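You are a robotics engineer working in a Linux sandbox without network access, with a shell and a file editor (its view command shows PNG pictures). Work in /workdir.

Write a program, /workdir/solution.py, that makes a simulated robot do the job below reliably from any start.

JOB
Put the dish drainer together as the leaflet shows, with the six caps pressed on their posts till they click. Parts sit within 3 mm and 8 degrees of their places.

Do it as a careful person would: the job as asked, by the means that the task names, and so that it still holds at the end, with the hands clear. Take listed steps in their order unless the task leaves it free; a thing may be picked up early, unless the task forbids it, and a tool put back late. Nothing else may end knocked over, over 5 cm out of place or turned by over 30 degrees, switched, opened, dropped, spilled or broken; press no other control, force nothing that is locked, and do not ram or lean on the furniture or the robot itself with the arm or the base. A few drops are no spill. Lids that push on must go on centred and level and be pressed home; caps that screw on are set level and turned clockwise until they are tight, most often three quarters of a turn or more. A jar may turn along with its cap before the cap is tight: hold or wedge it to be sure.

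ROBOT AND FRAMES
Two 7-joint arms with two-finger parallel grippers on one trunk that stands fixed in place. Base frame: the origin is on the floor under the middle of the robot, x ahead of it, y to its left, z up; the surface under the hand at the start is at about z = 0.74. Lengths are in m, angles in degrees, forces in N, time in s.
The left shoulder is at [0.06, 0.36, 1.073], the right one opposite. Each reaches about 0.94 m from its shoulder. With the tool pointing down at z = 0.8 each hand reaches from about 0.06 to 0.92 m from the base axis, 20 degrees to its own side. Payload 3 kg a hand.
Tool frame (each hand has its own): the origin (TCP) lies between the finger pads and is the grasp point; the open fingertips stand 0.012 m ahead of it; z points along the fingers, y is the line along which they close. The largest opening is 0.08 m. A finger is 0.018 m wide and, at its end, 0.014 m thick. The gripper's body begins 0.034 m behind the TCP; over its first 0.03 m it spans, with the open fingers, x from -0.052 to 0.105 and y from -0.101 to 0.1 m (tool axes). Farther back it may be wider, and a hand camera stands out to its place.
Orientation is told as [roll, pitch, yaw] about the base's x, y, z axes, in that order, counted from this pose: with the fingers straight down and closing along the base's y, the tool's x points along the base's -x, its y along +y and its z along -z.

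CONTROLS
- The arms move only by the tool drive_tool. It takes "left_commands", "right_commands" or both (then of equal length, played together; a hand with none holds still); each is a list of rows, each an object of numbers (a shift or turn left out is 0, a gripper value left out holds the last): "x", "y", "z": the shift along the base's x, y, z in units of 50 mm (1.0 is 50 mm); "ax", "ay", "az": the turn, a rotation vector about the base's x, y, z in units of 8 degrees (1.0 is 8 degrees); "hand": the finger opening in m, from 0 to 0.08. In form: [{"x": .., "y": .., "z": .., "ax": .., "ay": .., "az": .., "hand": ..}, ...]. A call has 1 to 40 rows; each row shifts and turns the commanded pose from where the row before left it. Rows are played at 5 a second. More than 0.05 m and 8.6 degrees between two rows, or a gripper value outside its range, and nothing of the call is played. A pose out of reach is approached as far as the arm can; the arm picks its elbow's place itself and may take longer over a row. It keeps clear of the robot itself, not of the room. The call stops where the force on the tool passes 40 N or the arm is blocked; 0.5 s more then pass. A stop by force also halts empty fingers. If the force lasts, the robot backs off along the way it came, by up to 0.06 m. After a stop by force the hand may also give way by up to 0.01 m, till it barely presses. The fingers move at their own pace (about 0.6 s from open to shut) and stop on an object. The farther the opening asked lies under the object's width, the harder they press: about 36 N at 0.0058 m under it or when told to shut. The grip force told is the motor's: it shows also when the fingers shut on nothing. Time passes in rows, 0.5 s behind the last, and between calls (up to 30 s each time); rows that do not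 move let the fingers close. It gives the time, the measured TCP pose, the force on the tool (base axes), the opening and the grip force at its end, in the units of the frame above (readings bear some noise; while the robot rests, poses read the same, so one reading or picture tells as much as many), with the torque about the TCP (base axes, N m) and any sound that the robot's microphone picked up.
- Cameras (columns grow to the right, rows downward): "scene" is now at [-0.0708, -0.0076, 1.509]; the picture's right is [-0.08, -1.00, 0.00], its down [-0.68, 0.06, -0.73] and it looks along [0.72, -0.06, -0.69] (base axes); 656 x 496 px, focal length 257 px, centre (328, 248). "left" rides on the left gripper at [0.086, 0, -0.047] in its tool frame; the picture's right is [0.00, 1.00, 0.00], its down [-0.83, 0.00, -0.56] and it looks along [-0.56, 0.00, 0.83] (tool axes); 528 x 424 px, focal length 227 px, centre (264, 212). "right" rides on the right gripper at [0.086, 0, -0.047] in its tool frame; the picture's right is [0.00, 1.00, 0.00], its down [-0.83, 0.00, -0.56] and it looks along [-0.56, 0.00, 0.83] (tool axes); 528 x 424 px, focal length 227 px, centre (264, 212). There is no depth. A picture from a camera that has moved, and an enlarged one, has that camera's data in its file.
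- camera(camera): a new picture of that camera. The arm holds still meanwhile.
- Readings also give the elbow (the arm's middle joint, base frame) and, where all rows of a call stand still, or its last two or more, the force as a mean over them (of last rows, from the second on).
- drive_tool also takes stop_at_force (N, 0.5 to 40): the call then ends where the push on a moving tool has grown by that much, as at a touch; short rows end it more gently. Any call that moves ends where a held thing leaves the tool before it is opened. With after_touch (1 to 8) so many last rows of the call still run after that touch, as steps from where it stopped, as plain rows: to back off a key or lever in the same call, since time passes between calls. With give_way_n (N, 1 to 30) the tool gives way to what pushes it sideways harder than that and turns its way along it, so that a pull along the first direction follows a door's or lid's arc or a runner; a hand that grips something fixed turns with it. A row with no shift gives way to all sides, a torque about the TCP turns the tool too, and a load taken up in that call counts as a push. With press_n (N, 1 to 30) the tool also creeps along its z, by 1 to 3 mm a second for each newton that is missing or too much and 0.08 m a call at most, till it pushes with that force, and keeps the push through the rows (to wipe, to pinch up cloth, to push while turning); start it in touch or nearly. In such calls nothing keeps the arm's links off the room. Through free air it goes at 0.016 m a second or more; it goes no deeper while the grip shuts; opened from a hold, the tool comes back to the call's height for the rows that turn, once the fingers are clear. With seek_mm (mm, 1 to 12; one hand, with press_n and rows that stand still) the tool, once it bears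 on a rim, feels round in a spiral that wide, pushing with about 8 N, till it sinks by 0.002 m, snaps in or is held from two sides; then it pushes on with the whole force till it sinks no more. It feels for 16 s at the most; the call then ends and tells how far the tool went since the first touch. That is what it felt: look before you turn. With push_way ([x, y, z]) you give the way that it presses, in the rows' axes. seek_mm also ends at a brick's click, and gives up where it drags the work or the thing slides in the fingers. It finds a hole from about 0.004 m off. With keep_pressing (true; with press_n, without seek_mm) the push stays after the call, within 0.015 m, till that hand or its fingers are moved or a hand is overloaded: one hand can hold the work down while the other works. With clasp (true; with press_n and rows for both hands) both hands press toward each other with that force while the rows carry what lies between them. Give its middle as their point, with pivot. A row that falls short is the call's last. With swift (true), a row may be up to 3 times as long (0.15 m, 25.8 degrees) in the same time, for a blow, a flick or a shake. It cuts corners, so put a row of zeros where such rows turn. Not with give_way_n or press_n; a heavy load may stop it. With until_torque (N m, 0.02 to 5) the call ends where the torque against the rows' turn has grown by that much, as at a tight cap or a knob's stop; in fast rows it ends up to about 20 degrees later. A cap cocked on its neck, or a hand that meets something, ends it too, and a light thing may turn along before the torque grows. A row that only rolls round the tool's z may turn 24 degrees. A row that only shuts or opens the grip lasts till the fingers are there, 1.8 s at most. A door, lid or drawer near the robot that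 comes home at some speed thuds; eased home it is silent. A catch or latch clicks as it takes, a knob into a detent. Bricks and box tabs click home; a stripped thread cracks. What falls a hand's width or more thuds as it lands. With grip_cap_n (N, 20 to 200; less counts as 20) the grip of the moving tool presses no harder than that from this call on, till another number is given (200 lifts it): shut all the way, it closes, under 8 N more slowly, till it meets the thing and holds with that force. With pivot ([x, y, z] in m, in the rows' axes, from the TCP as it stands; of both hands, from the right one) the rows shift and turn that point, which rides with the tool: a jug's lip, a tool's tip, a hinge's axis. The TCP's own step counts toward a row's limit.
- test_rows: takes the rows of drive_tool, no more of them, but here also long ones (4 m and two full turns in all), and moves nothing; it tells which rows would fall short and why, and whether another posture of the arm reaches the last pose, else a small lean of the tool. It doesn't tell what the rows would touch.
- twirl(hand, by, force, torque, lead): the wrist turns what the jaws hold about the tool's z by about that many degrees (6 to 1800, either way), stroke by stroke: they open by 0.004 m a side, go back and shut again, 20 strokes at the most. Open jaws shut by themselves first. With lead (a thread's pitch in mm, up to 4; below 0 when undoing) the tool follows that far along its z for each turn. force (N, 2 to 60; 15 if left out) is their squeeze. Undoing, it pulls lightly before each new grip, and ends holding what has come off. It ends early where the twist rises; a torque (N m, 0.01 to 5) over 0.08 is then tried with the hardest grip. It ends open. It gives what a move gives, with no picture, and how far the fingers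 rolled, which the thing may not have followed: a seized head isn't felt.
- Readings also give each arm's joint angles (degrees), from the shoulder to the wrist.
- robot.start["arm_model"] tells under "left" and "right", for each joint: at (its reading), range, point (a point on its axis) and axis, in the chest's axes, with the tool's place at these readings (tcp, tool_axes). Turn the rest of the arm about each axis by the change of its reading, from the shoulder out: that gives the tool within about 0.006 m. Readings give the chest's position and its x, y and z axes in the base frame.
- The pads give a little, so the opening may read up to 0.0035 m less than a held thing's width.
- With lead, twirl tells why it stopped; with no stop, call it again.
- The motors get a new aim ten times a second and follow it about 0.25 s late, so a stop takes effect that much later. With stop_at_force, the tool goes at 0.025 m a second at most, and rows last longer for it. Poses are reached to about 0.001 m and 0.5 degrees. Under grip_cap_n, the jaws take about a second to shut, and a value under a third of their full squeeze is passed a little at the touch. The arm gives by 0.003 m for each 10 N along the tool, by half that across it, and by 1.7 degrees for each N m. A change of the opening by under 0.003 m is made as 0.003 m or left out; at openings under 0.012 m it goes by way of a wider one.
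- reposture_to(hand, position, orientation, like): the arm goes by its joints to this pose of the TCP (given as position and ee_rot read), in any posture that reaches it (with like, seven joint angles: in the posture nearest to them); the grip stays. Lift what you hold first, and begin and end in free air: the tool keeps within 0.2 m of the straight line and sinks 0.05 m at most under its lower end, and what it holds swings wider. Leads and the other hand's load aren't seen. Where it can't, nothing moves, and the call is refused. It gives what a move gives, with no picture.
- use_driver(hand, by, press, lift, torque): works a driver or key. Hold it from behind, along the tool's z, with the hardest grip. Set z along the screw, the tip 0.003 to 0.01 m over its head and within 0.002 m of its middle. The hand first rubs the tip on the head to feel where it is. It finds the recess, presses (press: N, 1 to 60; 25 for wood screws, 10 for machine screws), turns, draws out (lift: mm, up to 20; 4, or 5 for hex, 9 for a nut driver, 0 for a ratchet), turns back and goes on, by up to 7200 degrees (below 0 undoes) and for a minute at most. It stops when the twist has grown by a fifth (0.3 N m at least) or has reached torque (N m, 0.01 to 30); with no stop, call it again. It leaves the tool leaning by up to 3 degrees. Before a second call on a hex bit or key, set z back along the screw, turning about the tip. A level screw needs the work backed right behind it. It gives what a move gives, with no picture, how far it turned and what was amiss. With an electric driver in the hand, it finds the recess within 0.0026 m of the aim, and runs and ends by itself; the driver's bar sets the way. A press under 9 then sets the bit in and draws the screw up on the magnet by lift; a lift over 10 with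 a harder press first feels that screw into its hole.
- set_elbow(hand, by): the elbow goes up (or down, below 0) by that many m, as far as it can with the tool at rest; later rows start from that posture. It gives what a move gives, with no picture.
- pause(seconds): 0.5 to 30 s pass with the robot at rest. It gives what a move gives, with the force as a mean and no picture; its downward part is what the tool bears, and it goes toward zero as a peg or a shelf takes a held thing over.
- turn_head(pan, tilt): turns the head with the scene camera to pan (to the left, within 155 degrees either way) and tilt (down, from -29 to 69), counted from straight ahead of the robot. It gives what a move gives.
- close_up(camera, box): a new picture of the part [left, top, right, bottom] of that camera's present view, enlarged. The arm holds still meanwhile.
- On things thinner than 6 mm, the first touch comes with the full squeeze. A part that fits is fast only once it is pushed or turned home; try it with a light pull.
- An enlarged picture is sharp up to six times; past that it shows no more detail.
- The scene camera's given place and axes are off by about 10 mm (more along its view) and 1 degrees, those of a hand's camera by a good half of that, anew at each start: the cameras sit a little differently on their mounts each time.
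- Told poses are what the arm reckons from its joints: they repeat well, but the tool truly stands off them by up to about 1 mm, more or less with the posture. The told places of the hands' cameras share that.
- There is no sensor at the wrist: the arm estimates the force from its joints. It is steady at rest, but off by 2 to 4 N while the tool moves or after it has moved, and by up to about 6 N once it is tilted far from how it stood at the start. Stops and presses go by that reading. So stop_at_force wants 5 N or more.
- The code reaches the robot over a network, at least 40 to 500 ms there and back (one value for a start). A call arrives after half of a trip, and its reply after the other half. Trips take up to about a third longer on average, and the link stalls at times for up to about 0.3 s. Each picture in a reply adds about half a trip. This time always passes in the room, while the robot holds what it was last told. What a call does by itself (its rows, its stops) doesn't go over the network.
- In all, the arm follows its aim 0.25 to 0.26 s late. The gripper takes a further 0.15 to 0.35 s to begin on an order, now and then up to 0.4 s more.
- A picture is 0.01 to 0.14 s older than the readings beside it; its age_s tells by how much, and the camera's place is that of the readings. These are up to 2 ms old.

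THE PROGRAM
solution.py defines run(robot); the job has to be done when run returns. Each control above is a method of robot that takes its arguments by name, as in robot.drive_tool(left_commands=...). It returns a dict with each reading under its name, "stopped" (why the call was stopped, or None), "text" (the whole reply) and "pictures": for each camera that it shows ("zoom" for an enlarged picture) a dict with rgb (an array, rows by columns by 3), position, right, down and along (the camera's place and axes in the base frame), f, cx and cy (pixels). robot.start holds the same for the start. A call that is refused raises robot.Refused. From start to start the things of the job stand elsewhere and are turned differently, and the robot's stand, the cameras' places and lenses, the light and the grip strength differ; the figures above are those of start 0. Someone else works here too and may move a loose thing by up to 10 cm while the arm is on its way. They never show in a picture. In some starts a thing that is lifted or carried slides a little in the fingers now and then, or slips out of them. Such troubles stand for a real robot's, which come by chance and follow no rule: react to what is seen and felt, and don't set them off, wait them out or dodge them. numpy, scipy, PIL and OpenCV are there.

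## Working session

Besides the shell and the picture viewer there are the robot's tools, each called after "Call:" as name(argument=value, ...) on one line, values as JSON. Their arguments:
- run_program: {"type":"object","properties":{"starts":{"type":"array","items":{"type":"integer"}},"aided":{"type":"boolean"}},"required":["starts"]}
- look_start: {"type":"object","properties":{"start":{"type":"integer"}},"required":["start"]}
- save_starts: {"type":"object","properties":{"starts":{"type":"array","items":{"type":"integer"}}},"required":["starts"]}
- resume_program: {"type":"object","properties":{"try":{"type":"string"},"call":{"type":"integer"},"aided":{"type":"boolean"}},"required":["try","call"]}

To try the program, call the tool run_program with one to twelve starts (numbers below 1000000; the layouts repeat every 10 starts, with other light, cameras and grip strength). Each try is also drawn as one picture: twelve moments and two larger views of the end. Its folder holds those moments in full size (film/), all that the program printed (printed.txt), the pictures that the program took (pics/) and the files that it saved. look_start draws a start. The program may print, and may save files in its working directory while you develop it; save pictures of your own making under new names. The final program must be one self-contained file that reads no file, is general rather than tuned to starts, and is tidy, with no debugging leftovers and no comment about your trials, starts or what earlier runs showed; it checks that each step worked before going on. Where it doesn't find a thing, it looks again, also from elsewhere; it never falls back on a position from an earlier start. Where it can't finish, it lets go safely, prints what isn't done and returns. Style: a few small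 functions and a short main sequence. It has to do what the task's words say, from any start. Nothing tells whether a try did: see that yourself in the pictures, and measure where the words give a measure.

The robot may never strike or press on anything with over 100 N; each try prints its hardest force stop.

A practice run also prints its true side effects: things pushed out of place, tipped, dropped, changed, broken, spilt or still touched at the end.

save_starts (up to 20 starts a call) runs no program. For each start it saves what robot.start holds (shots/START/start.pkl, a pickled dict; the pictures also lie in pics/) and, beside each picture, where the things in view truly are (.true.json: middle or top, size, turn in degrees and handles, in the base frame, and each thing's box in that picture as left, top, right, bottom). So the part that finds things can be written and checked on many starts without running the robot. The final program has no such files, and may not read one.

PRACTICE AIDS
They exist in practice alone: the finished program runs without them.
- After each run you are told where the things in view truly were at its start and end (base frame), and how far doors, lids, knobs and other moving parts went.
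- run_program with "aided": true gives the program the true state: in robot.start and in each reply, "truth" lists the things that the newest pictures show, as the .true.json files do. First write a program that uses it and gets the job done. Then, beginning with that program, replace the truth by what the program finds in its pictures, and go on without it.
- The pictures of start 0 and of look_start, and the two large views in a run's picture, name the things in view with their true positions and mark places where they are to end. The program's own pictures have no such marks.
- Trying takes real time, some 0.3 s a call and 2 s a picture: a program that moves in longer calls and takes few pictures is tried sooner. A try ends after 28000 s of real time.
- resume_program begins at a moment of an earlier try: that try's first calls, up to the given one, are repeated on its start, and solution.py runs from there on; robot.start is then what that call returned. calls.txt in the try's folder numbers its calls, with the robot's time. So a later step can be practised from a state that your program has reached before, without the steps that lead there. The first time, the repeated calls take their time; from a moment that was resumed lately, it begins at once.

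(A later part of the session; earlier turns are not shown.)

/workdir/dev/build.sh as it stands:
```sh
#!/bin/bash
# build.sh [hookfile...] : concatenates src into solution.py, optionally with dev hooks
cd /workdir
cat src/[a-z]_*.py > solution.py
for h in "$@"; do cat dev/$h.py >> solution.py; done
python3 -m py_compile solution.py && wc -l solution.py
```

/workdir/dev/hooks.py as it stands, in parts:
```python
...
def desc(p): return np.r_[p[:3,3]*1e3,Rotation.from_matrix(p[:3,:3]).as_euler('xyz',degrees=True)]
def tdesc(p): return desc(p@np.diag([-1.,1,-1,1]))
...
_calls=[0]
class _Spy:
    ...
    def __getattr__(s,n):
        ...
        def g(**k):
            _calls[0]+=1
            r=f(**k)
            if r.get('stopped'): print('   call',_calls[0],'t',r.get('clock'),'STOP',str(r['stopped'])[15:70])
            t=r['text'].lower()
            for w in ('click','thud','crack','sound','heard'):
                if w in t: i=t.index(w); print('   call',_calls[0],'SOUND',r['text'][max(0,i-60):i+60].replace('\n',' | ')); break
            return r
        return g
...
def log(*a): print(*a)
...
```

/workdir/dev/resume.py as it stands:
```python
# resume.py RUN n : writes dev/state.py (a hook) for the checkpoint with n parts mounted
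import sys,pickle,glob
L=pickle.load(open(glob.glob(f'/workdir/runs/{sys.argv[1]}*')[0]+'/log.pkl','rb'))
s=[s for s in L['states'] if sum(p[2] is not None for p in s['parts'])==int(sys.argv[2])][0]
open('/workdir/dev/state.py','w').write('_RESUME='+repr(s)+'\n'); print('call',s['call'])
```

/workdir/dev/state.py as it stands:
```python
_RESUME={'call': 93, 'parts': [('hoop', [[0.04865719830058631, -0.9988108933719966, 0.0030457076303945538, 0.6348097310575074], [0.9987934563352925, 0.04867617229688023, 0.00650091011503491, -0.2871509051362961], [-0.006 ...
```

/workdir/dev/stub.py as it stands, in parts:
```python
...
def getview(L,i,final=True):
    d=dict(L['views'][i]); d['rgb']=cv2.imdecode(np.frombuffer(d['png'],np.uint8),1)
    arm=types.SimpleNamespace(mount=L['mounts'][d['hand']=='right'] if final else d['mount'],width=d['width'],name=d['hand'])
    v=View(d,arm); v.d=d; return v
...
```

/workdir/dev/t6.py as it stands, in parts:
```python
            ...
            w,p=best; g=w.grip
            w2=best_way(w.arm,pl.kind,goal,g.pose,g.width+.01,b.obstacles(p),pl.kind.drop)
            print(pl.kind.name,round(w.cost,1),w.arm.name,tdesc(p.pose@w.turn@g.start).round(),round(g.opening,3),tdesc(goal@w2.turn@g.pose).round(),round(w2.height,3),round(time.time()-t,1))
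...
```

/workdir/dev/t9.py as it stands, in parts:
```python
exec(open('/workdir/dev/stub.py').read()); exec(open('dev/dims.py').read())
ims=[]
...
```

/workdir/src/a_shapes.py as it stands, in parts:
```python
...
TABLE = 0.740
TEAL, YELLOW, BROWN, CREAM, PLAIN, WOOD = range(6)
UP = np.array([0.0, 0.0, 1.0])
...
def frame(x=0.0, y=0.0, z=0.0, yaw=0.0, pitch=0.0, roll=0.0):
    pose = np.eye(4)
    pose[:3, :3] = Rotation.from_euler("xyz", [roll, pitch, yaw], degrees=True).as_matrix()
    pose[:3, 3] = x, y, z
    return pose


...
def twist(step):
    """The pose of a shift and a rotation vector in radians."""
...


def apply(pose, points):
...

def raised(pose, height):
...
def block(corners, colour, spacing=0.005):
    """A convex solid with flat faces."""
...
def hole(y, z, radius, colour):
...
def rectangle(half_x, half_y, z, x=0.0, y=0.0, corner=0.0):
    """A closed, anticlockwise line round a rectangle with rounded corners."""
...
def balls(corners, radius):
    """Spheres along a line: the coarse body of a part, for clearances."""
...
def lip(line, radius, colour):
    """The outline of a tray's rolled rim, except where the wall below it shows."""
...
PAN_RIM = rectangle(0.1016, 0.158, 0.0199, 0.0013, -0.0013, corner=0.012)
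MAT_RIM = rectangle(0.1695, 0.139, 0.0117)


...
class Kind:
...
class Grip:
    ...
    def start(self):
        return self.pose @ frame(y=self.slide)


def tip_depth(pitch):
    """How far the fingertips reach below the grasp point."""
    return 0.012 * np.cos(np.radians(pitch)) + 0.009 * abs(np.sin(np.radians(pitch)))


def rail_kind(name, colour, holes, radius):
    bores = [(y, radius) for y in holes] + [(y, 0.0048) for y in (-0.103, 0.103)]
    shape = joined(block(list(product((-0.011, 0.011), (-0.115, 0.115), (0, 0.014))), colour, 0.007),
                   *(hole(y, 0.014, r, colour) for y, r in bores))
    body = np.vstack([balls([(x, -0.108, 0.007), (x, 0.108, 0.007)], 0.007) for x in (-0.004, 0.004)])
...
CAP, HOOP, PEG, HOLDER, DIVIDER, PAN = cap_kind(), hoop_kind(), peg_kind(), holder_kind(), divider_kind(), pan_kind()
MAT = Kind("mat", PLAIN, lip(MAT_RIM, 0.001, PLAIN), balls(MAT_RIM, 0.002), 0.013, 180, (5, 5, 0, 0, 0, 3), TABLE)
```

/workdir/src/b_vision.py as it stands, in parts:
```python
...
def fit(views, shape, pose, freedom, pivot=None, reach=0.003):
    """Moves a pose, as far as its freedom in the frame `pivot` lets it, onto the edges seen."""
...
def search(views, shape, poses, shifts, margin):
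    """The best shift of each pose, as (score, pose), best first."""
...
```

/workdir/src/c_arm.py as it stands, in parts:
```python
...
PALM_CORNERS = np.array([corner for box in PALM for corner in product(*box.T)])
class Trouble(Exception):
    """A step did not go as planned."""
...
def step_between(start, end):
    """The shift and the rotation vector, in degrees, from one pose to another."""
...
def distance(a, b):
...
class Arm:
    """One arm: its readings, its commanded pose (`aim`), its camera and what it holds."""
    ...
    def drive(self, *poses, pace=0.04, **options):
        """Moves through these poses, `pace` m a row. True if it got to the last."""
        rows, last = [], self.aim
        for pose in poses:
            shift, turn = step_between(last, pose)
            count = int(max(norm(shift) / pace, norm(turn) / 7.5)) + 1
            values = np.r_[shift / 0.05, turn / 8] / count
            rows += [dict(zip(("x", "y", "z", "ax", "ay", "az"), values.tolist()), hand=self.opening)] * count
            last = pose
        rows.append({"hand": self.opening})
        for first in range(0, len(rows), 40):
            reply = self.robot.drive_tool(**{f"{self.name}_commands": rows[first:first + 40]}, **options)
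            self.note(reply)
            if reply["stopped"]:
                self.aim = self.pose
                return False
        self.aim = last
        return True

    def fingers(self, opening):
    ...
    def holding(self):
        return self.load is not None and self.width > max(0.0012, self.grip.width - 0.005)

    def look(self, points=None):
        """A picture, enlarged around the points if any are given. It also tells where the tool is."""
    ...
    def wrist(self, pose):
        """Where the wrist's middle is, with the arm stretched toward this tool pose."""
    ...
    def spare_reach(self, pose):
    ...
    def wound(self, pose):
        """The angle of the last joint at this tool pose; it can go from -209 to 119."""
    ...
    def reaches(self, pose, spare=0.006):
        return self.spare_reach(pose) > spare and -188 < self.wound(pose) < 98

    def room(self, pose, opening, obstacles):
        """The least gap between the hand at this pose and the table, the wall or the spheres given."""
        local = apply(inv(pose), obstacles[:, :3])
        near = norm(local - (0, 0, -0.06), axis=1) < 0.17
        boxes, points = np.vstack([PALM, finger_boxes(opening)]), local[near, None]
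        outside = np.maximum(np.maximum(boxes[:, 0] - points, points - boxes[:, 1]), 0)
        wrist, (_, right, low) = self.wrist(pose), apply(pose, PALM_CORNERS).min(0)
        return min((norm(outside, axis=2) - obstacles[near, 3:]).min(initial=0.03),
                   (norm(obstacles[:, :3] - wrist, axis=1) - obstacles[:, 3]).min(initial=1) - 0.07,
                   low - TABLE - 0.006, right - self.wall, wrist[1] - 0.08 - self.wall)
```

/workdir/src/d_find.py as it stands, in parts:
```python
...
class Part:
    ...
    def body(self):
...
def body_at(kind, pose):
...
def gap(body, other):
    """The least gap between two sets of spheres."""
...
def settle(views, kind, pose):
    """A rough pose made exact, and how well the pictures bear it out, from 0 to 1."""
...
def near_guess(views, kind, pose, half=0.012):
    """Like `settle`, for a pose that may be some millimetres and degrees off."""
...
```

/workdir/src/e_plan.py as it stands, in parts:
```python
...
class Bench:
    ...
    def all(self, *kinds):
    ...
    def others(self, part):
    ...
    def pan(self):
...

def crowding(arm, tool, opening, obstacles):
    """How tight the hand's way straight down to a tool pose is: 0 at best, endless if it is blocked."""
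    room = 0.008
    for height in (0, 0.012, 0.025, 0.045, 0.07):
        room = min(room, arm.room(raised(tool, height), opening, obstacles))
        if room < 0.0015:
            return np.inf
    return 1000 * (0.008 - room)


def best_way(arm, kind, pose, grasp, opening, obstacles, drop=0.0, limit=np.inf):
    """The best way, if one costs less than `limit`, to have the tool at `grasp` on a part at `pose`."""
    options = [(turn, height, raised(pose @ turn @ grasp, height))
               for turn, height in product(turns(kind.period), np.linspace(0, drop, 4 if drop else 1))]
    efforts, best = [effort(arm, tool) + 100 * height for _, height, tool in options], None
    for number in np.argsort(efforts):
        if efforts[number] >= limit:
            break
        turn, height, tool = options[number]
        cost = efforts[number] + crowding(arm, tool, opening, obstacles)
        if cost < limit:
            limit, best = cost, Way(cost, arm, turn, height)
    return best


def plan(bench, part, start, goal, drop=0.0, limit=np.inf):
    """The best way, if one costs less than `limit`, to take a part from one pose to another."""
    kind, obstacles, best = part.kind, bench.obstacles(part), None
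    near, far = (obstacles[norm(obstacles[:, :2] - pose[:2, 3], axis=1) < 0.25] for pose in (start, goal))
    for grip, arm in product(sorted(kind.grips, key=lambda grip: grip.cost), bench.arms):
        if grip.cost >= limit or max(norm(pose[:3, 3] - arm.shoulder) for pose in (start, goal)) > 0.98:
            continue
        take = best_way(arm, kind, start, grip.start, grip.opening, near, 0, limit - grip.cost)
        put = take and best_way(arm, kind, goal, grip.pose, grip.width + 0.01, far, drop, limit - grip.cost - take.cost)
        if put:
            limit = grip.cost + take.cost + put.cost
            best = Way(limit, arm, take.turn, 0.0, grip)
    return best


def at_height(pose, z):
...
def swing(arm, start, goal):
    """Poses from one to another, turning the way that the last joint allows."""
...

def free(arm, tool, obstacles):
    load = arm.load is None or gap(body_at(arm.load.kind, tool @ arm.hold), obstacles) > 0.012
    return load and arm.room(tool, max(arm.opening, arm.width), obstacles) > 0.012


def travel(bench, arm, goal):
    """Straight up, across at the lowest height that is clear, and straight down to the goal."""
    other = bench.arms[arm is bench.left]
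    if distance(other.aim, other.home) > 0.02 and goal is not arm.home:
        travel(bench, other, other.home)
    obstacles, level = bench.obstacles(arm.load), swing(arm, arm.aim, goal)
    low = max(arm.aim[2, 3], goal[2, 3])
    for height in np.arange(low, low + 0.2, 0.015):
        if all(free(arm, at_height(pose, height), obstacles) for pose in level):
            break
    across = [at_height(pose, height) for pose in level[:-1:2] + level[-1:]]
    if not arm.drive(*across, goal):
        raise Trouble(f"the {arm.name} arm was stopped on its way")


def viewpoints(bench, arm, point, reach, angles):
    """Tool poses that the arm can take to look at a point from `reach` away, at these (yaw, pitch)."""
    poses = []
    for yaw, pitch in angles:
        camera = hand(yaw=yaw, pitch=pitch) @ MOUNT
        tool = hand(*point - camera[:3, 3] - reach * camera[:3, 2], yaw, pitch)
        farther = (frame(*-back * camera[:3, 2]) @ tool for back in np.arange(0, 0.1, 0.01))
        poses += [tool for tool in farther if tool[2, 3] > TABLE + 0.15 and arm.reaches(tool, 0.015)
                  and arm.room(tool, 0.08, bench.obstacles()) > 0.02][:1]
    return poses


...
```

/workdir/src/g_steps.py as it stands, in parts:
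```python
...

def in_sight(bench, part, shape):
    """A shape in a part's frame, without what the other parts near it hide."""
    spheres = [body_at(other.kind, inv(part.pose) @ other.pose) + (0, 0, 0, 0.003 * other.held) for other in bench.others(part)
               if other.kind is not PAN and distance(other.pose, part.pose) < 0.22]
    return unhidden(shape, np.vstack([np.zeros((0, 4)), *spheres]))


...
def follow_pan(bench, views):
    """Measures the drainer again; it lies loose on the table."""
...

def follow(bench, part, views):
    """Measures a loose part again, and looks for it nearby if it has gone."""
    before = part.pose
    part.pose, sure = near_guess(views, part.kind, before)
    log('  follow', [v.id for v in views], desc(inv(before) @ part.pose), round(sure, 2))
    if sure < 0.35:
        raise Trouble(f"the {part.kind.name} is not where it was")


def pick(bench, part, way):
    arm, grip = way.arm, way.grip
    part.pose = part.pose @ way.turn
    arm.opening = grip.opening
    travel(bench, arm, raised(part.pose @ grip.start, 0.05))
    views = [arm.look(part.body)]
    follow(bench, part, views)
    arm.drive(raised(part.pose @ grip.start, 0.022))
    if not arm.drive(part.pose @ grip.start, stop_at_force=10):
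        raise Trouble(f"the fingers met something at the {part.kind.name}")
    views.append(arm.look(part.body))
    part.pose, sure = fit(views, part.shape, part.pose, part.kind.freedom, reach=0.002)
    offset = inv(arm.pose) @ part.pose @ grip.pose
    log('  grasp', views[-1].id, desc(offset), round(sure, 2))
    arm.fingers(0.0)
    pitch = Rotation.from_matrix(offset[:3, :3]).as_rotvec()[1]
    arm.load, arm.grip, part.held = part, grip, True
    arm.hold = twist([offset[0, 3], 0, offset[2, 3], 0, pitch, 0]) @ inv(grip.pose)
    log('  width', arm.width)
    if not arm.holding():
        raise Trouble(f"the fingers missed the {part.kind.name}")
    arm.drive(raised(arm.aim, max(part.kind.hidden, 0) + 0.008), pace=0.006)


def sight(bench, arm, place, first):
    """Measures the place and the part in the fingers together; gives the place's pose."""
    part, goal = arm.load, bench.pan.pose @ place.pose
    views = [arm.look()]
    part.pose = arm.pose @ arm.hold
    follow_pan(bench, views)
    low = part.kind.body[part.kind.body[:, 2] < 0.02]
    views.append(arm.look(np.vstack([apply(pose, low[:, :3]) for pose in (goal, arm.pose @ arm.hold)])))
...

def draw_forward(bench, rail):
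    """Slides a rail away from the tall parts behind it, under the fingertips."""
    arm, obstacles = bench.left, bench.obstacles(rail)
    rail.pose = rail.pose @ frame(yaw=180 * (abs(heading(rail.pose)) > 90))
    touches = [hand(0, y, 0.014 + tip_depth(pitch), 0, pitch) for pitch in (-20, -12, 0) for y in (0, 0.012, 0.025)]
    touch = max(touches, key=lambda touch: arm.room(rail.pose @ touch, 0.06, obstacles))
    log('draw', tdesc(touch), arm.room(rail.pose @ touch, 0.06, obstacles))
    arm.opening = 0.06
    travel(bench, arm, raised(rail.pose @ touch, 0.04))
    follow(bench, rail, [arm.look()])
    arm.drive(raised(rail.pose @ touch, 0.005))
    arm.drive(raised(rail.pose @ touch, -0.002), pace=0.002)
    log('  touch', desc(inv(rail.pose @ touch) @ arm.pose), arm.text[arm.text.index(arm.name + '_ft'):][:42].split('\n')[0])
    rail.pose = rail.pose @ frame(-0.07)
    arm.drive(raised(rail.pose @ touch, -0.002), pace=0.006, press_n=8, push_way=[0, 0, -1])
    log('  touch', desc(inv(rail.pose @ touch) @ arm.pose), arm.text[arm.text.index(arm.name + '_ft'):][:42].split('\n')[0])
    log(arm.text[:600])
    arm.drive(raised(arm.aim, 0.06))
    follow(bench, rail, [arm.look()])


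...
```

View /workdir/pics/t.png

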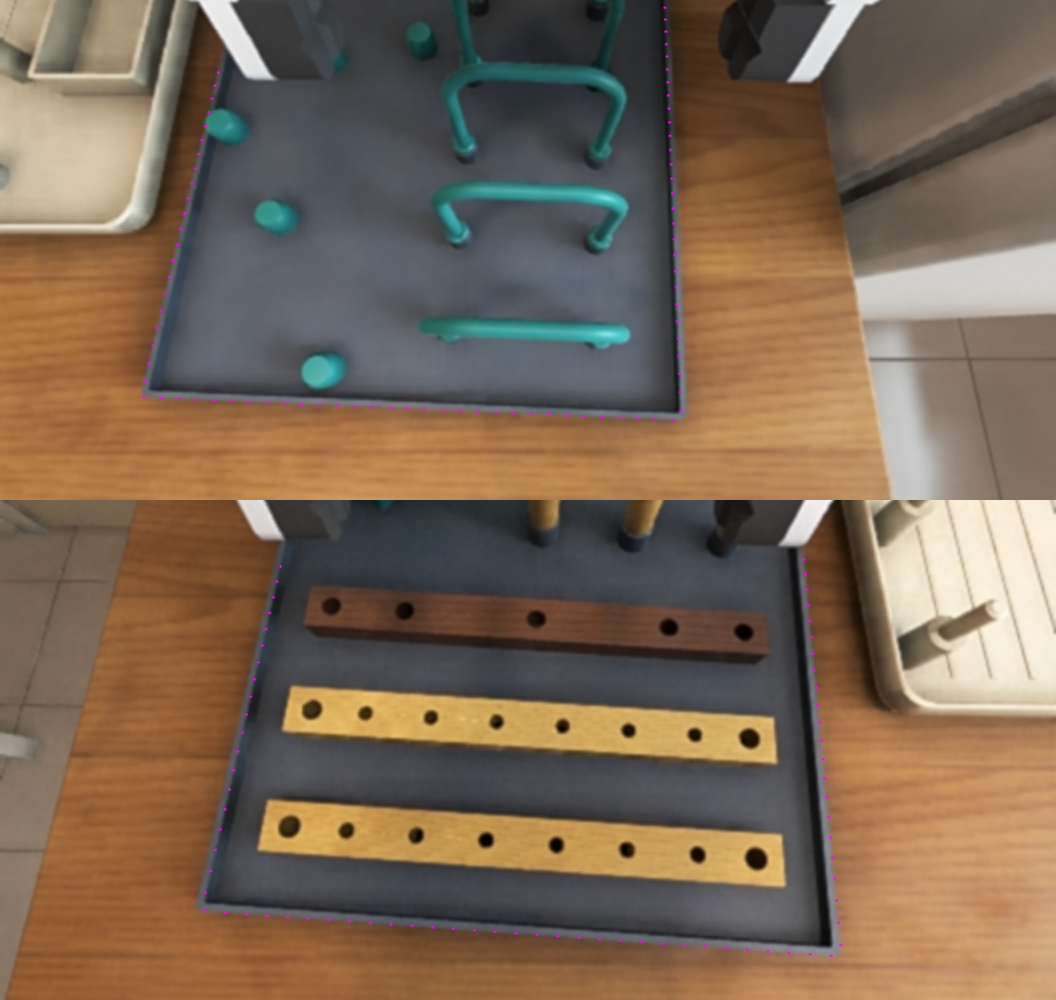

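```bash
cd /workdir
python3 - <<'EOF'
def sub(path,a,b,cnt=1):
    s=open(path).read(); assert a in s,(path,a); open(path,'w').write(s.replace(a,b,cnt))
A='src/a_shapes.py'; C='src/c_arm.py'; E='src/e_plan.py'; G='src/g_steps.py'
sub(A,"MAT_RIM = rectangle(0.1695, 0.139, 0.0117)\n","")
sub(A,'''MAT = Kind("mat", PLAIN, lip(MAT_RIM, 0.001, PLAIN), balls(MAT_RIM, 0.002), 0.013, 180, (5, 5, 0, 0, 0, 3), TABLE)''',
'''MAT = Kind("mat", PLAIN, block(list(product((-0.168, 0.168), (-0.138, 0.138), (0, 0.0122))), PLAIN, 0.009),
           balls(rectangle(0.1665, 0.1365, 0.0105), 0.0017), 0.012, 180, (5, 5, 0.5, 0, 0, 3), TABLE + 0.001)''')
sub(C,'''        return self.spare_reach(pose) > spare and -188 < self.wound(pose) < 98
''','''        rightmost = min(apply(pose, PALM_CORNERS)[:, 1].min(), self.wrist(pose)[1] - 0.08)
        return self.spare_reach(pose) > spare and -188 < self.wound(pose) < 98 and rightmost > self.wall
''')
sub(C,'''and the table, the wall or the spheres given."""''','''and the table or the spheres given."""''')
sub(C,'''        wrist, (_, right, low) = self.wrist(pose), apply(pose, PALM_CORNERS).min(0)
''','')
sub(C,'''                   (norm(obstacles[:, :3] - wrist, axis=1) - obstacles[:, 3]).min(initial=1) - 0.07,
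                   low - TABLE - 0.006, right - self.wall, wrist[1] - 0.08 - self.wall)''','''                   (norm(obstacles[:, :3] - self.wrist(pose), axis=1) - obstacles[:, 3]).min(initial=1) - 0.07,
                   apply(pose, PALM_CORNERS)[:, 2].min() - TABLE - 0.006)''')
sub(C,'''        self.aim = last
        return True
''','''        arrived = distance(self.pose, last) < 0.015
        self.aim = last if arrived else self.pose
        return arrived
''')
sub(C,'''        return self.load is not None and self.width > max(0.0012, self.grip.width - 0.005)''',
'''        return max(0.0012, self.grip.width - 0.0035) < self.width < self.grip.width + 0.0012''')
sub(E,'''def crowding(arm, tool, opening, obstacles):
    """How tight the hand's way straight down to a tool pose is: 0 at best, endless if it is blocked."""
    room = 0.008
    for height in (0, 0.012, 0.025, 0.045, 0.07):
        room = min(room, arm.room(raised(tool, height), opening, obstacles))
''','''def crowding(arm, tool, openings, obstacles):
    """How tight it is to come straight down to a tool pose and move the jaws there: 0 at best, endless if blocked."""
    room = 0.008
    for height, opening in [*product([0], openings), *product((0.012, 0.025, 0.045, 0.07), openings[:1])]:
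        room = min(room, arm.room(raised(tool, height), opening, obstacles))
''')
sub(E,"def best_way(arm, kind, pose, grasp, opening, obstacles","def best_way(arm, kind, pose, grasp, openings, obstacles")
sub(E,"crowding(arm, tool, opening, obstacles)\n        if","crowding(arm, tool, openings, obstacles)\n        if")
sub(E,"grip.start, grip.opening, near","grip.start, grip.shutting, near")
sub(E,"grip.pose, grip.width + 0.01, far","grip.pose, [grip.loose], far")
sub(A,'''        return self.pose @ frame(y=self.slide)
''','''        return self.pose @ frame(y=self.slide)

    @property
    def shutting(self):
        """The openings that the jaws pass through."""
        return np.arange(self.opening, 0, -0.016)

    @property
    def loose(self):
        """The opening that lets the part go."""
        return self.width + 0.009
''')
s=open(E).read()
i=s.index('def free(arm'); j=s.index('def viewpoints')
s=s[:i]+'''def free(arm, tool, obstacles):
    load = arm.load is None or gap(body_at(arm.load.kind, tool @ arm.hold), obstacles) > 0.012
    return load and arm.room(tool, max(arm.opening, arm.width), obstacles) > 0.012


def travel(bench, arm, goal):
    """Straight up, across at the lowest height that is clear, and straight down to the goal."""
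    other = bench.arms[arm is bench.left]
    if distance(other.aim, other.home) > 0.02 and goal is not arm.home:
        travel(bench, other, other.home)
    obstacles, direct = bench.obstacles(arm.load), swing(arm, arm.aim, goal)
    for height in np.arange(min(arm.aim[2, 3], goal[2, 3]), 1.1, 0.015):
        path = [raised(pose, max(height - pose[2, 3], 0)) for pose in direct]
        if all(free(arm, pose, obstacles) for pose in path):
            break
    if not arm.drive(*path[:-1:2], path[-1], goal):
        raise Trouble(f"the {arm.name} arm was stopped on its way")


'''+s[j:]
s=s.replace("for height in np.arange(min(arm.aim[2, 3], goal[2, 3]), 1.1, 0.015):","for height in min(arm.aim[2, 3], goal[2, 3]) + np.arange(0, 0.25, 0.015):")
open(E,'w').write(s)
s=open(G).read()
i=s.index('def follow(bench'); j=s.index('def draw_forward')
s=s[:i]+'''def follow(bench, part, views):
    """Measures a loose part again, and what stands close to it."""
    before = part.pose
    pose, sure = near_guess(views, part.kind, before)
    log('  follow', [v.id for v in views], desc(inv(before) @ pose), round(sure, 2))
    if sure < 0.3:
        raise Trouble(f"the {part.kind.name} is not where it was")
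    part.pose = pose
    for other in bench.loose(MAT, HOOP, CAP, PEG):
        if other is not part and gap(other.body, part.body) < 0.06:
            pose, sure = fit(views, other.shape, other.pose, np.minimum(other.kind.freedom, (2, 2, 0.3, 0.5, 0.5, 0.5)))
            other.pose = pose if sure > 0.5 else other.pose


def pick(bench, part, way):
    arm, grip = way.arm, way.grip
    part.pose = part.pose @ way.turn
    arm.opening = grip.opening
    travel(bench, arm, raised(part.pose @ grip.start, 0.05))
    views = [arm.look()]
    follow(bench, part, views)
    if crowding(arm, part.pose @ grip.start, grip.shutting, bench.obstacles(part) - (0, 0, 0, 0.001)) == np.inf:
        raise Trouble(f"the {part.kind.name} is too tight to take this way")
    arm.drive(raised(part.pose @ grip.start, 0.022))
    if not arm.drive(part.pose @ grip.start, stop_at_force=10):
        raise Trouble(f"the fingers met something at the {part.kind.name}")
    views.append(arm.look(part.body))
    part.pose, sure = fit(views, part.shape, part.pose, part.kind.freedom, reach=0.002)
    offset = inv(arm.pose) @ part.pose @ grip.pose
    log('  grasp', views[-1].id, desc(offset), round(sure, 2))
    arm.fingers(0.0)
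    pitch = Rotation.from_matrix(offset[:3, :3]).as_rotvec()[1]
    arm.load, arm.grip, part.held = part, grip, True
    arm.hold = twist([offset[0, 3], 0, offset[2, 3], 0, pitch, 0]) @ inv(grip.pose)
    log('  width', arm.width)
    if not arm.holding():
        raise Trouble(f"the fingers missed the {part.kind.name}")
    arm.drive(raised(arm.aim, max(part.kind.hidden, 0) + 0.008), pace=0.006)


def sight(bench, arm, place, first):
    """Measures the place and the part in the fingers together; gives the place's pose."""
    part, goal = arm.load, bench.pan.pose @ place.pose
    views = [arm.look()]
    part.pose = arm.pose @ arm.hold
    follow_pan(bench, views)
    low = part.kind.body[part.kind.body[:, 2] < 0.02]
    views.append(arm.look(np.vstack([apply(pose, low[:, :3]) for pose in (goal, arm.pose @ arm.hold)])))
    seat, sure = fit(views, in_sight(bench, bench.pan, place.seat, [part]), bench.pan.pose, (0.5, 0.5, 0.02, 0, 0, 0.1), goal, 0.0015)
    log('  seat', [v.id for v in views], desc(inv(bench.pan.pose @ place.pose) @ seat @ place.pose), round(sure, 2))
    tight, sure = fit(views, part.kind.shape, arm.pose @ arm.hold, (0.02, 1, 0.02, 1, 0.05, 1), arm.pose)
    loose, also = fit(views, part.kind.shape, tight, (2, 1, 2, 1, 2, 1), arm.pose)
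    log('  hold', desc(inv(arm.pose) @ tight @ inv(arm.hold)), round(sure, 2), 'loose',
        desc(inv(arm.pose) @ loose @ inv(tight) @ arm.pose), round(also, 2))
    arm.hold = inv(arm.pose) @ (loose if also > sure + 0.08 else tight)
    return seat @ place.pose


def lower(arm, tool, lead):
    """Lowers the hand to a tool pose as long as the part yields; tells how far short it ends."""
    for _ in range(3):
        before = arm.pose[2, 3] - tool[2, 3]
        arrived = arm.drive(at_height(arm.aim, tool[2, 3] - 0.001), pace=0.002 if lead < 0.03 else 0.004, stop_at_force=10)
        short = arm.pose[2, 3] - tool[2, 3]
        log('  short', round(short * 1e3, 1), (arm.pose[:2, 3] - tool[:2, 3]) * 1e3, force(arm))
        if arrived or short < 0.002 or short > min(before, lead) - 0.001:
            break
    return short


def insert(bench, arm, place):
    """Brings the held part over its place and lowers it in, feeling for the hole."""
    kind, grip = arm.load.kind, arm.grip
    way = best_way(arm, kind, bench.pan.pose @ place.pose, inv(arm.hold), [grip.loose], bench.obstacles(arm.load), kind.drop)
    if way is None:
        raise Trouble(f"the {kind.name} can't be put in as it is held")
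    turn, drop = way.turn, way.height
    lead = kind.lead * place.final
    log('  way', round(way.cost, 1), drop, tdesc(bench.pan.pose @ place.pose @ turn @ inv(arm.hold)))
    travel(bench, arm, raised(bench.pan.pose @ place.pose @ turn @ inv(arm.hold), lead + 0.008))
    for attempt, shift in enumerate([(0, 0), (0, 0), (0.001, 0), (-0.001, 0), (0, 0.001), (0, -0.001)]):
        if not arm.holding():
            raise Trouble(f"the {kind.name} has slipped out")
        tool = sight(bench, arm, place, attempt == 0) @ frame(*shift) @ turn @ inv(arm.hold)
        log('  correct', desc(inv(raised(tool, lead + 0.008)) @ arm.aim))
        arm.drive(raised(tool, lead + 0.004))
        if lower(arm, raised(tool, drop), lead - drop) < max(0.002, lead - drop - 0.004):
            return tool
        arm.drive(raised(tool, lead + 0.008), pace=0.006)
    raise Trouble(f"the {kind.name} does not go in")


def press(arm, depth):
    """Pushes down step by step; true as soon as something snaps."""
    for _ in range(round(depth / 0.002)):
        if "snap" in arm.text or "click" in arm.text:
            break
        arm.drive(raised(arm.aim, -0.002))
        log('   press', round(arm.pose[2, 3] * 1e3, 1), force(arm))
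    return "snap" in arm.text or "click" in arm.text


def release(bench, arm, pose):
    part, top = arm.load, apply(pose, arm.load.kind.body[:, :3])[:, 2].max()
    arm.aim, arm.opening = (arm.drive(arm.pose) and arm.aim, arm.opening)
    arm.fingers(arm.grip.loose)
    part.pose, part.held, arm.load = pose, False, None
    arm.drive(at_height(arm.aim, max(top + 0.035, arm.aim[2, 3] + 0.03)), pace=0.012)


def inspect(bench, arm, part, place):
    """How high a part stands over its place."""
    views = [arm.look()]
    follow_pan(bench, views)
    views.append(arm.look(part.body))
    goal = bench.pan.pose @ place.pose
    heights = np.outer(np.arange(0, part.kind.lead + 0.001, 0.001), UP)
    pose = search(views, part.shape, [goal], heights, 0.001)[0][1]
    part.pose, sure = fit(views, in_sight(bench, part, part.shape), pose, (0.3, 0.3, 2, 1, 1, 1), reach=0.002)
    log('  inspect', [v.id for v in views], desc(inv(goal) @ part.pose), round(sure, 2))
    return part.pose[2, 3] - goal[2, 3]


def move(bench, part, way, place):
    arm = way.arm
    log(part.kind.name, arm.name, 'call', _calls[0], 'cost', round(way.cost, 1), tdesc(part.pose @ way.turn @ way.grip.start), way.grip.opening)
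    pick(bench, part, way)
    insert(bench, arm, place)
    if part.kind is CAP and place.final:
        press(arm, 0.014)
    release(bench, arm, bench.pan.pose @ place.pose)
    inspect(bench, arm, part, place)
    if place.final:
        part.place = place.pose


'''+s[j:]
s=s.replace("    arm.aim, arm.opening = (arm.drive(arm.pose) and arm.aim, arm.opening)\n","    arm.drive(at_height(arm.aim, arm.pose[2, 3]))\n")
s=s.replace('''def in_sight(bench, part, shape):
    """A shape in a part's frame, without what the other parts near it hide."""
    spheres = [body_at(other.kind, inv(part.pose) @ other.pose) + (0, 0, 0, 0.003 * other.held) for other in bench.others(part)
''','''def in_sight(bench, part, shape, others=None):
    """A shape in a part's frame, without what the other parts near it hide."""
    spheres = [body_at(other.kind, inv(part.pose) @ other.pose) + (0, 0, 0, 0.003 * other.held) for other in others or bench.others(part)
''')
import re
s=re.sub(r"    log\('  touch'.*\n","",s); s=s.replace("    log(arm.text[:600])\n","")
open(G,'w').write(s)
open('dev/hooks.py','a').write('''def force(arm): return arm.text[arm.text.index(arm.name+'_ft'):].split('\\n')[0].split(':')[1]
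''')
sub('dev/hooks.py',"""r['text'][max(0,i-60):i+60].replace('\\n',' | ')""","r.get('heard')")
sub('dev/t6.py',"g.width+.01","[g.loose]")
EOF
python3 - <<'EOF'
# checkpoint of run 017 (3 rails on), with the mats refitted by the new model
exec(open('/workdir/dev/stub.py').read())
L=load('017'); L0=load('013')
s=[s for s in L['states'] if sum(p[2] is not None for p in s['parts'])==5][0]
k=0
for n,p in enumerate(s['parts']):
    if p[0]=='mat':
        V=[getview(L0,i) for i in ((4,8,9),(14,18,19))[k]]; k+=1
        q,su=settle(V,MAT,raised(np.array(p[1]),.001)); print(desc(q),su); s['parts'][n]=(p[0],q.tolist(),None)
open('/workdir/dev/state.py','w').write('_RESUME='+repr(s)+'\n'); print('call',s['call'])
EOF
dev/build.sh hooks state
```

```text
[ 765.58 -235.98  742.37   -0.     -0.     -2.74] 0.9018308
[755.39 416.32 742.36  -0.    -0.    -3.29] 0.69245636
call 176
1358 solution.py
```

Call:
resume_program(try="017_start15", call=176)

```text
start 15: the program ran to its end; ended at 418 s after 48 calls; force stops 0; side effects: drainer cap4 is still touched; picture: runs/018_start15/film.png
truly, at the start (base frame, m): plate rail middle [0.626, 0.426, 0.751], turned -93.0 degrees; plate rail middle [0.68, 0.423, 0.751], turned -93.0 degrees; cup rail middle [0.734, 0.42, 0.751], turned -93.0 degrees; plate hoop middle [0.635, -0.287, 0.791], turned -92.0 degrees; plate hoop middle [0.687, -0.289, 0.791], turned -92.0 degrees; plate hoop middle [0.739, -0.291, 0.791], turned -92.0 degrees; plate hoop middle [0.791, -0.293, 0.791], turned -92.0 degrees; plate hoop middle [0.843, -0.296, 0.791], turned -92.0 degrees; plate hoop middle [0.895, -0.298, 0.791], turned -92.0 degrees; cup peg middle [0.793, 0.417, 0.802], turned -93.0 degrees; cup peg middle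 [0.79, 0.367, 0.802], turned -93.0 degrees; cup peg middle [0.788, 0.317, 0.802], turned -93.0 degrees; cutlery holder middle [0.857, 0.504, 0.786], turned -125.0 degrees; cutlery divider middle [0.87, 0.358, 0.794], turned -93.0 degrees; post cap middle [0.616, -0.182, 0.752], turned -3.0 degrees; post cap middle [0.699, -0.147, 0.752], turned 59.0 degrees
truly, at the end (base frame, m): plate rail middle [0.717, 0.127, 0.779], turned -90.0 degrees; plate rail middle [0.639, 0.127, 0.779], turned -90.0 degrees; cup rail middle [0.567, 0.127, 0.779], turned -90.0 degrees; plate hoop middle [0.791, -0.293, 0.791], turned -92.0 degrees; plate hoop middle [0.843, -0.296, 0.791], turned -92.0 degrees; plate hoop middle [0.895, -0.298, 0.791], turned -92.0 degrees; cup peg middle [0.793, 0.417, 0.802], turned -93.0 degrees; cup peg middle [0.79, 0.367, 0.802], turned -93.0 degrees; cup peg middle [0.788, 0.317, 0.802], turned -93.0 degrees; cutlery holder middle [0.857, 0.504, 0.786], turned -125.0 degrees; cutlery divider middle [0.87, 0.358, 0.794], turned -93.0 degrees; post cap middle [0.639, 0.23, 0.794], turned 86.0 degrees; post cap middle [0.717, 0.23, 0.794], turned -1.0 degrees; post cap middle [0.639, 0.024, 0.794], turned -111.0 degrees; post cap middle [0.573, 0.221, 0.835], turned 119.0 degrees; drip pan middle [0.639, 0.087, 0.768], turned -90.0 degrees
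   0.  ] 0.82
  grasp 1 [-1.41 -0.2   0.58  0.14 -0.08  0.52] 0.78
  width 0.0168
  way 2.8 0.0 [639.86 231.23 805.9    0.    24.08 -90.37]
  pan [-1.65 -0.94  0.65  0.   -0.    0.17] 0.6
  seat [2, 3] [ 0.14 -0.    0.    0.    0.    0.  ] 0.43
  hold [-0.    0.23 -0.   -0.27 -0.   -0.1 ] 0.61 loose [-0.14 -0.02 -0.01 -0.23  0.15 -0.1 ] 0.61
  correct [-0.01  1.92  0.76 -0.33  0.01  0.01]
  short 1.7 [ 0.22 -0.1 ]  [-2.4, 3.2, 10.1]
   press 808.2  [-3.3, 3.6, 12.0]
   call 191 SOUND snap
   press 806.9  [-5.7, 4.9, 15.4]
  pan [ 0.29 -0.4   0.22  0.    0.   -0.04] 0.58
  inspect [4, 5] [ 0.04 -0.08 -0.26  0.1   0.09 -0.  ] 0.69
cap right call 196 cost 5.9 [ 817.97 -124.87  761.32   -0.     -6.     90.  ] 0.032
  follow [6] [ 0.23  1.23 -0.28  0.   -0.   -0.  ] 0.8
  grasp 7 [-0.1   0.61 -0.08 -0.11 -0.05 -0.06] 0.81
  width 0.0173
  way 2.4 0.0 [637.29  22.75 803.83  -0.    -5.95  89.76]
  pan [ 1.15  0.58 -0.72 -0.    0.   -0.13] 0.62
  seat [8, 9] [ 0.04  0.18  0.   -0.    0.    0.  ] 0.81
  hold [ 0.    0.09  0.   -0.14  0.    0.01] 0.81 loose [-0.17 -0.02  0.14 -0.06  0.28  0.01] 0.81
  correct [ 0.64  1.3  -0.75 -0.1  -0.01 -0.26]
  short 1.5 [0.34 0.68]  [-2.1, -2.4, 4.2]
   press 804.4  [-4.6, -4.0, 8.5]
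   call 211 SOUND snap
   press 803.6  [-6.8, -6.2, 11.4]
  pan [ 0.13  0.49 -0.43 -0.    0.   -0.04] 0.58
  inspect [10, 11] [ 0.06  0.09  0.53 -0.26  0.29 -0.  ] 0.91
cap right call 216 cost 14.2 [ 814.47 -222.76  763.4    -0.     36.    105.  ] 0.032
  follow [12] [ 0.88  0.41 -0.88 -0.   -0.    0.  ] 0.77
  grasp 13 [ 0.47  0.39  0.03 -0.   -0.02  0.04] 0.83
  width 0.0173
  way 8.2 0.0 [567.54 230.64 804.63   0.    36.02 149.58]
Traceback (most recent call last):
  File "solution.py", line 1336, in run
    try: _run(_Spy(robot))
         ~~~~^^^^^^^^^^^^^
  File "solution.py", line 1294, in run
    mount(bench, place)
    ~~~~~^^^^^^^^^^^^^^
  File "solution.py", line 1245, in mount
    return move(bench, part, way, place)
  File "solution.py", line 1203, in move
    insert(bench, arm, place)
    ~~~~~~^^^^^^^^^^^^^^^^^^^
  File "solution.py", line 1155, in insert
    travel(bench, arm, raised(bench.pan.pose @ place.pose @ turn @ inv(arm.hold), lead + 0.008))
    ~~~~~~^^^^^^^^^^^^^^^^^^^^^^^^^^^^^^^^^^^^^^^^^^^^^^^^^^^^^^^^^^^^^^^^^^^^^^^^^^^^^^^^^^^^^^
  File "solution.py", line 943, in travel
    raise Trouble(f"the {arm.name} arm was stopped on its way")
<run_path>.Trouble: the right arm was stopped on its way

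calls 224 views 14 real 158
```

```bash
cd /workdir; python3 - <<'EOF'
import pickle
st=pickle.load(open('/workdir/shots/0/start.pkl','rb'))
m=st['arm_model']['right']; 
print(type(m), m if not isinstance(m,dict) else {k:v for k,v in m.items()})
EOF
cat > dev/x1.py <<'EOF'
_drv=Arm.drive
def _d(s,*poses,**k):
    if len(poses)>3:
        rows,last=[],s.aim
        for p in poses:
            sh,tu=step_between(last,p); rows.append(dict(zip(("x","y","z","ax","ay","az"),np.r_[sh/.05,tu/8].tolist()))); last=p
        t=_time.time(); r=s.robot._r.test_rows(**{s.name+'_commands':rows[:40]}); print('TEST',len(rows),round(_time.time()-t,1),{k:v for k,v in r.items() if k not in('pictures',)})
    ok=_drv(s,*poses,**k)
    if not ok and len(poses)>3: print(s.text)
    return ok
Arm.drive=_d
EOF
python3 dev/resume.py 018 7; dev/build.sh hooks state x1
```

```text
<class 'dict'> {'at': [4.87, 2.6, 2.01, 119.46, -0.16, 57.92, 6.86], 'range': [[-164.0, 164.0], [-99.0, 99.0], [-164.0, 164.0], [6.0, 174.0], [-164.0, 164.0], [-33.0, 179.0], [-209.0, 119.0]], 'point': [[0.06, -0.36, 0.0], [0.06, -0.36, 0.0], [0.0743, -0.3588, 0.3157], [0.1561, -0.3489, 0.3119], [0.5226, -0.3045, 0.178], [0.5226, -0.3045, 0.178], [0.61, -0.2939, 0.071]], 'axis': [[0.0, 0.0, 1.0], [-0.0848, 0.9964, 0.0], [0.0452, 0.0038, 0.999], [-0.1197, 0.9928, 0.0016], [0.8413, 0.1023, -0.5309], [-0.1212, 0.9926, -0.0008], [0.0004, -0.0007, -1.0]], 'slides': [False, False, False, False, False, False, False], 'tcp': [0.6101, -0.294, -0.029], 'tool_axes': [[-1.0, -0.0017, -0.0004], [-0.0017, 1.0, -0.0007], [0.0004, -0.0007, -1.0]]}
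call 216
1369 solution.py
```

Call:
resume_program(try="018_start15", call=216)

```text
start 15: the program ran to its end; ended at 717 s after 258 calls; force stops 0; side effects: drainer peg1 is still touched; picture: runs/019_start15/film.png
truly, at the start (base frame, m): plate rail middle [0.626, 0.426, 0.751], turned -93.0 degrees; plate rail middle [0.68, 0.423, 0.751], turned -93.0 degrees; cup rail middle [0.734, 0.42, 0.751], turned -93.0 degrees; plate hoop middle [0.635, -0.287, 0.791], turned -92.0 degrees; plate hoop middle [0.687, -0.289, 0.791], turned -92.0 degrees; plate hoop middle [0.739, -0.291, 0.791], turned -92.0 degrees; plate hoop middle [0.791, -0.293, 0.791], turned -92.0 degrees; plate hoop middle [0.843, -0.296, 0.791], turned -92.0 degrees; plate hoop middle [0.895, -0.298, 0.791], turned -92.0 degrees; cup peg middle [0.793, 0.417, 0.802], turned -93.0 degrees; cup peg middle [0.79, 0.367, 0.802], turned -93.0 degrees; cup peg middle [0.788, 0.317, 0.802], turned -93.0 degrees; cutlery holder middle [0.857, 0.504, 0.786], turned -125.0 degrees; cutlery divider middle [0.87, 0.358, 0.794], turned -93.0 degrees; post cap middle [0.616, -0.182, 0.752], turned -3.0 degrees; post cap middle [0.699, -0.147, 0.752], turned 59.0 degrees
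truly, at the end (base frame, m): plate rail middle [0.717, 0.127, 0.779], turned -90.0 degrees; plate rail middle [0.639, 0.127, 0.779], turned -90.0 degrees; cup rail middle [0.566, 0.127, 0.779], turned -90.0 degrees; plate hoop middle [0.678, 0.173, 0.819], turned 180.0 degrees; plate hoop middle [0.678, 0.142, 0.819], turned 179.0 degrees; plate hoop middle [0.678, 0.111, 0.819], turned -180.0 degrees; plate hoop middle [0.678, 0.204, 0.819], turned -180.0 degrees; plate hoop middle [0.678, 0.08, 0.819], turned 180.0 degrees; plate hoop middle [0.679, 0.049, 0.819], turned 0.0 degrees; cup peg middle [0.566, 0.128, 0.83], turned -154.0 degrees; cup peg middle [0.564, 0.196, 0.851], turned -106.0 degrees; cup peg middle [0.566, 0.061, 0.83], turned -91.0 degrees; cutlery holder middle [0.857, 0.504, 0.786], turned -125.0 degrees; cutlery divider middle [0.87, 0.358, 0.794], turned -93.0 degrees; post cap middle [0.639, 0.23, 0.794], turned 86.0 degrees; post cap middle [0.717, 0.23, 0.794], turned -1.0 degrees
  -0.04] 0.52
  hold [ 0.    0.07 -0.    0.1   0.01 -0.01] 0.57 loose [ 0.33  0.03 -0.07  0.07  0.56 -0.  ] 0.62
  correct [ 1.11  0.28  0.08  0.18  0.16 -0.04]
   call 429 t 696.4 STOP 7 (left hand): the force on the tool changed by as much
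  short 10.9 [-0.07  0.01]  [0.9, -1.3, 1.4]
   call 430 t 697.8 STOP 4 (left hand): the force on the tool changed by as much
  short 10.9 [-0.17 -0.19]  [0.5, -0.7, 1.6]
  pan [ 0.18  0.23  0.02  0.   -0.   -0.02] 0.5
  seat [74, 75] [-0.32  0.4  -0.    0.   -0.   -0.01] 0.5
  hold [-0.   -0.01 -0.   -0.05  0.   -0.  ] 0.52 loose [ 0.49 -0.04 -0.25  0.15  1.82 -0.01] 0.62
  correct [ 1.39 -0.68 -0.07  0.08  1.75  0.26]
   call 435 t 702.4 STOP 7 (left hand): the force on the tool changed by as much
  short 11.2 [0.41 0.27]  [0.9, -1.5, 0.7]
  pan [ 0.08 -0.09  0.07 -0.   -0.    0.11] 0.51
  seat [76, 77] [-0.17  0.48 -0.    0.   -0.   -0.05] 0.49
  hold [ 0.    0.09 -0.    0.08  0.    0.  ] 0.57 loose [-0.15 -0.03  0.04  0.06  1.15 -0.  ] 0.64
  correct [-1.24  1.03  0.15  0.02  0.06  0.03]
   call 440 t 706.7 STOP 6 (left hand): the force on the tool changed by as much
  short 11.3 [0.45 0.35]  [1.1, -1.3, 2.8]
  pan [-0.02  0.13  0.02 -0.   -0.   -0.03] 0.52
  seat [78, 79] [-0.32  0.47 -0.    0.   -0.   -0.04] 0.48
  hold [-0.   -0.08 -0.   -0.14  0.    0.01] 0.49 loose [ 0.18  0.12 -0.24  0.25  2.12 -0.01] 0.68
  correct [ 0.4  -1.72 -0.15  0.1   2.   -0.01]
   call 445 t 711.2 STOP 6 (left hand): the force on the tool changed by as much
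  short 11.2 [ 0.66 -0.83]  [-1.2, -0.1, 0.8]
  pan [-0.11  0.25 -0.06 -0.   -0.   -0.01] 0.51
  seat [80, 81] [-0.19  0.5  -0.    0.   -0.   -0.05] 0.52
  hold [ 0.   -0.08 -0.   -0.2   0.01  0.01] 0.59 loose [ 0.02 -0.    0.09  0.05  0.56 -0.  ] 0.62
  correct [ 1.59  1.35  0.01 -0.09 -0.15  0.  ]
   call 450 t 715.7 STOP 6 (left hand): the force on the tool changed by as much
  short 11.1 [ 0.62 -0.06]  [0.0, 0.2, 1.3]
Traceback (most recent call last):
  File "solution.py", line 1336, in run
    try: _run(_Spy(robot))
         ~~~~^^^^^^^^^^^^^
  File "solution.py", line 1294, in run
    mount(bench, place)
    ~~~~~^^^^^^^^^^^^^^
  File "solution.py", line 1245, in mount
    return move(bench, part, way, place)
  File "solution.py", line 1203, in move
    insert(bench, arm, place)
    ~~~~~~^^^^^^^^^^^^^^^^^^^
  File "solution.py", line 1165, in insert
    raise Trouble(f"the {kind.name} does not go in")
<run_path>.Trouble: the peg does not go in

calls 451 views 82 real 577
```

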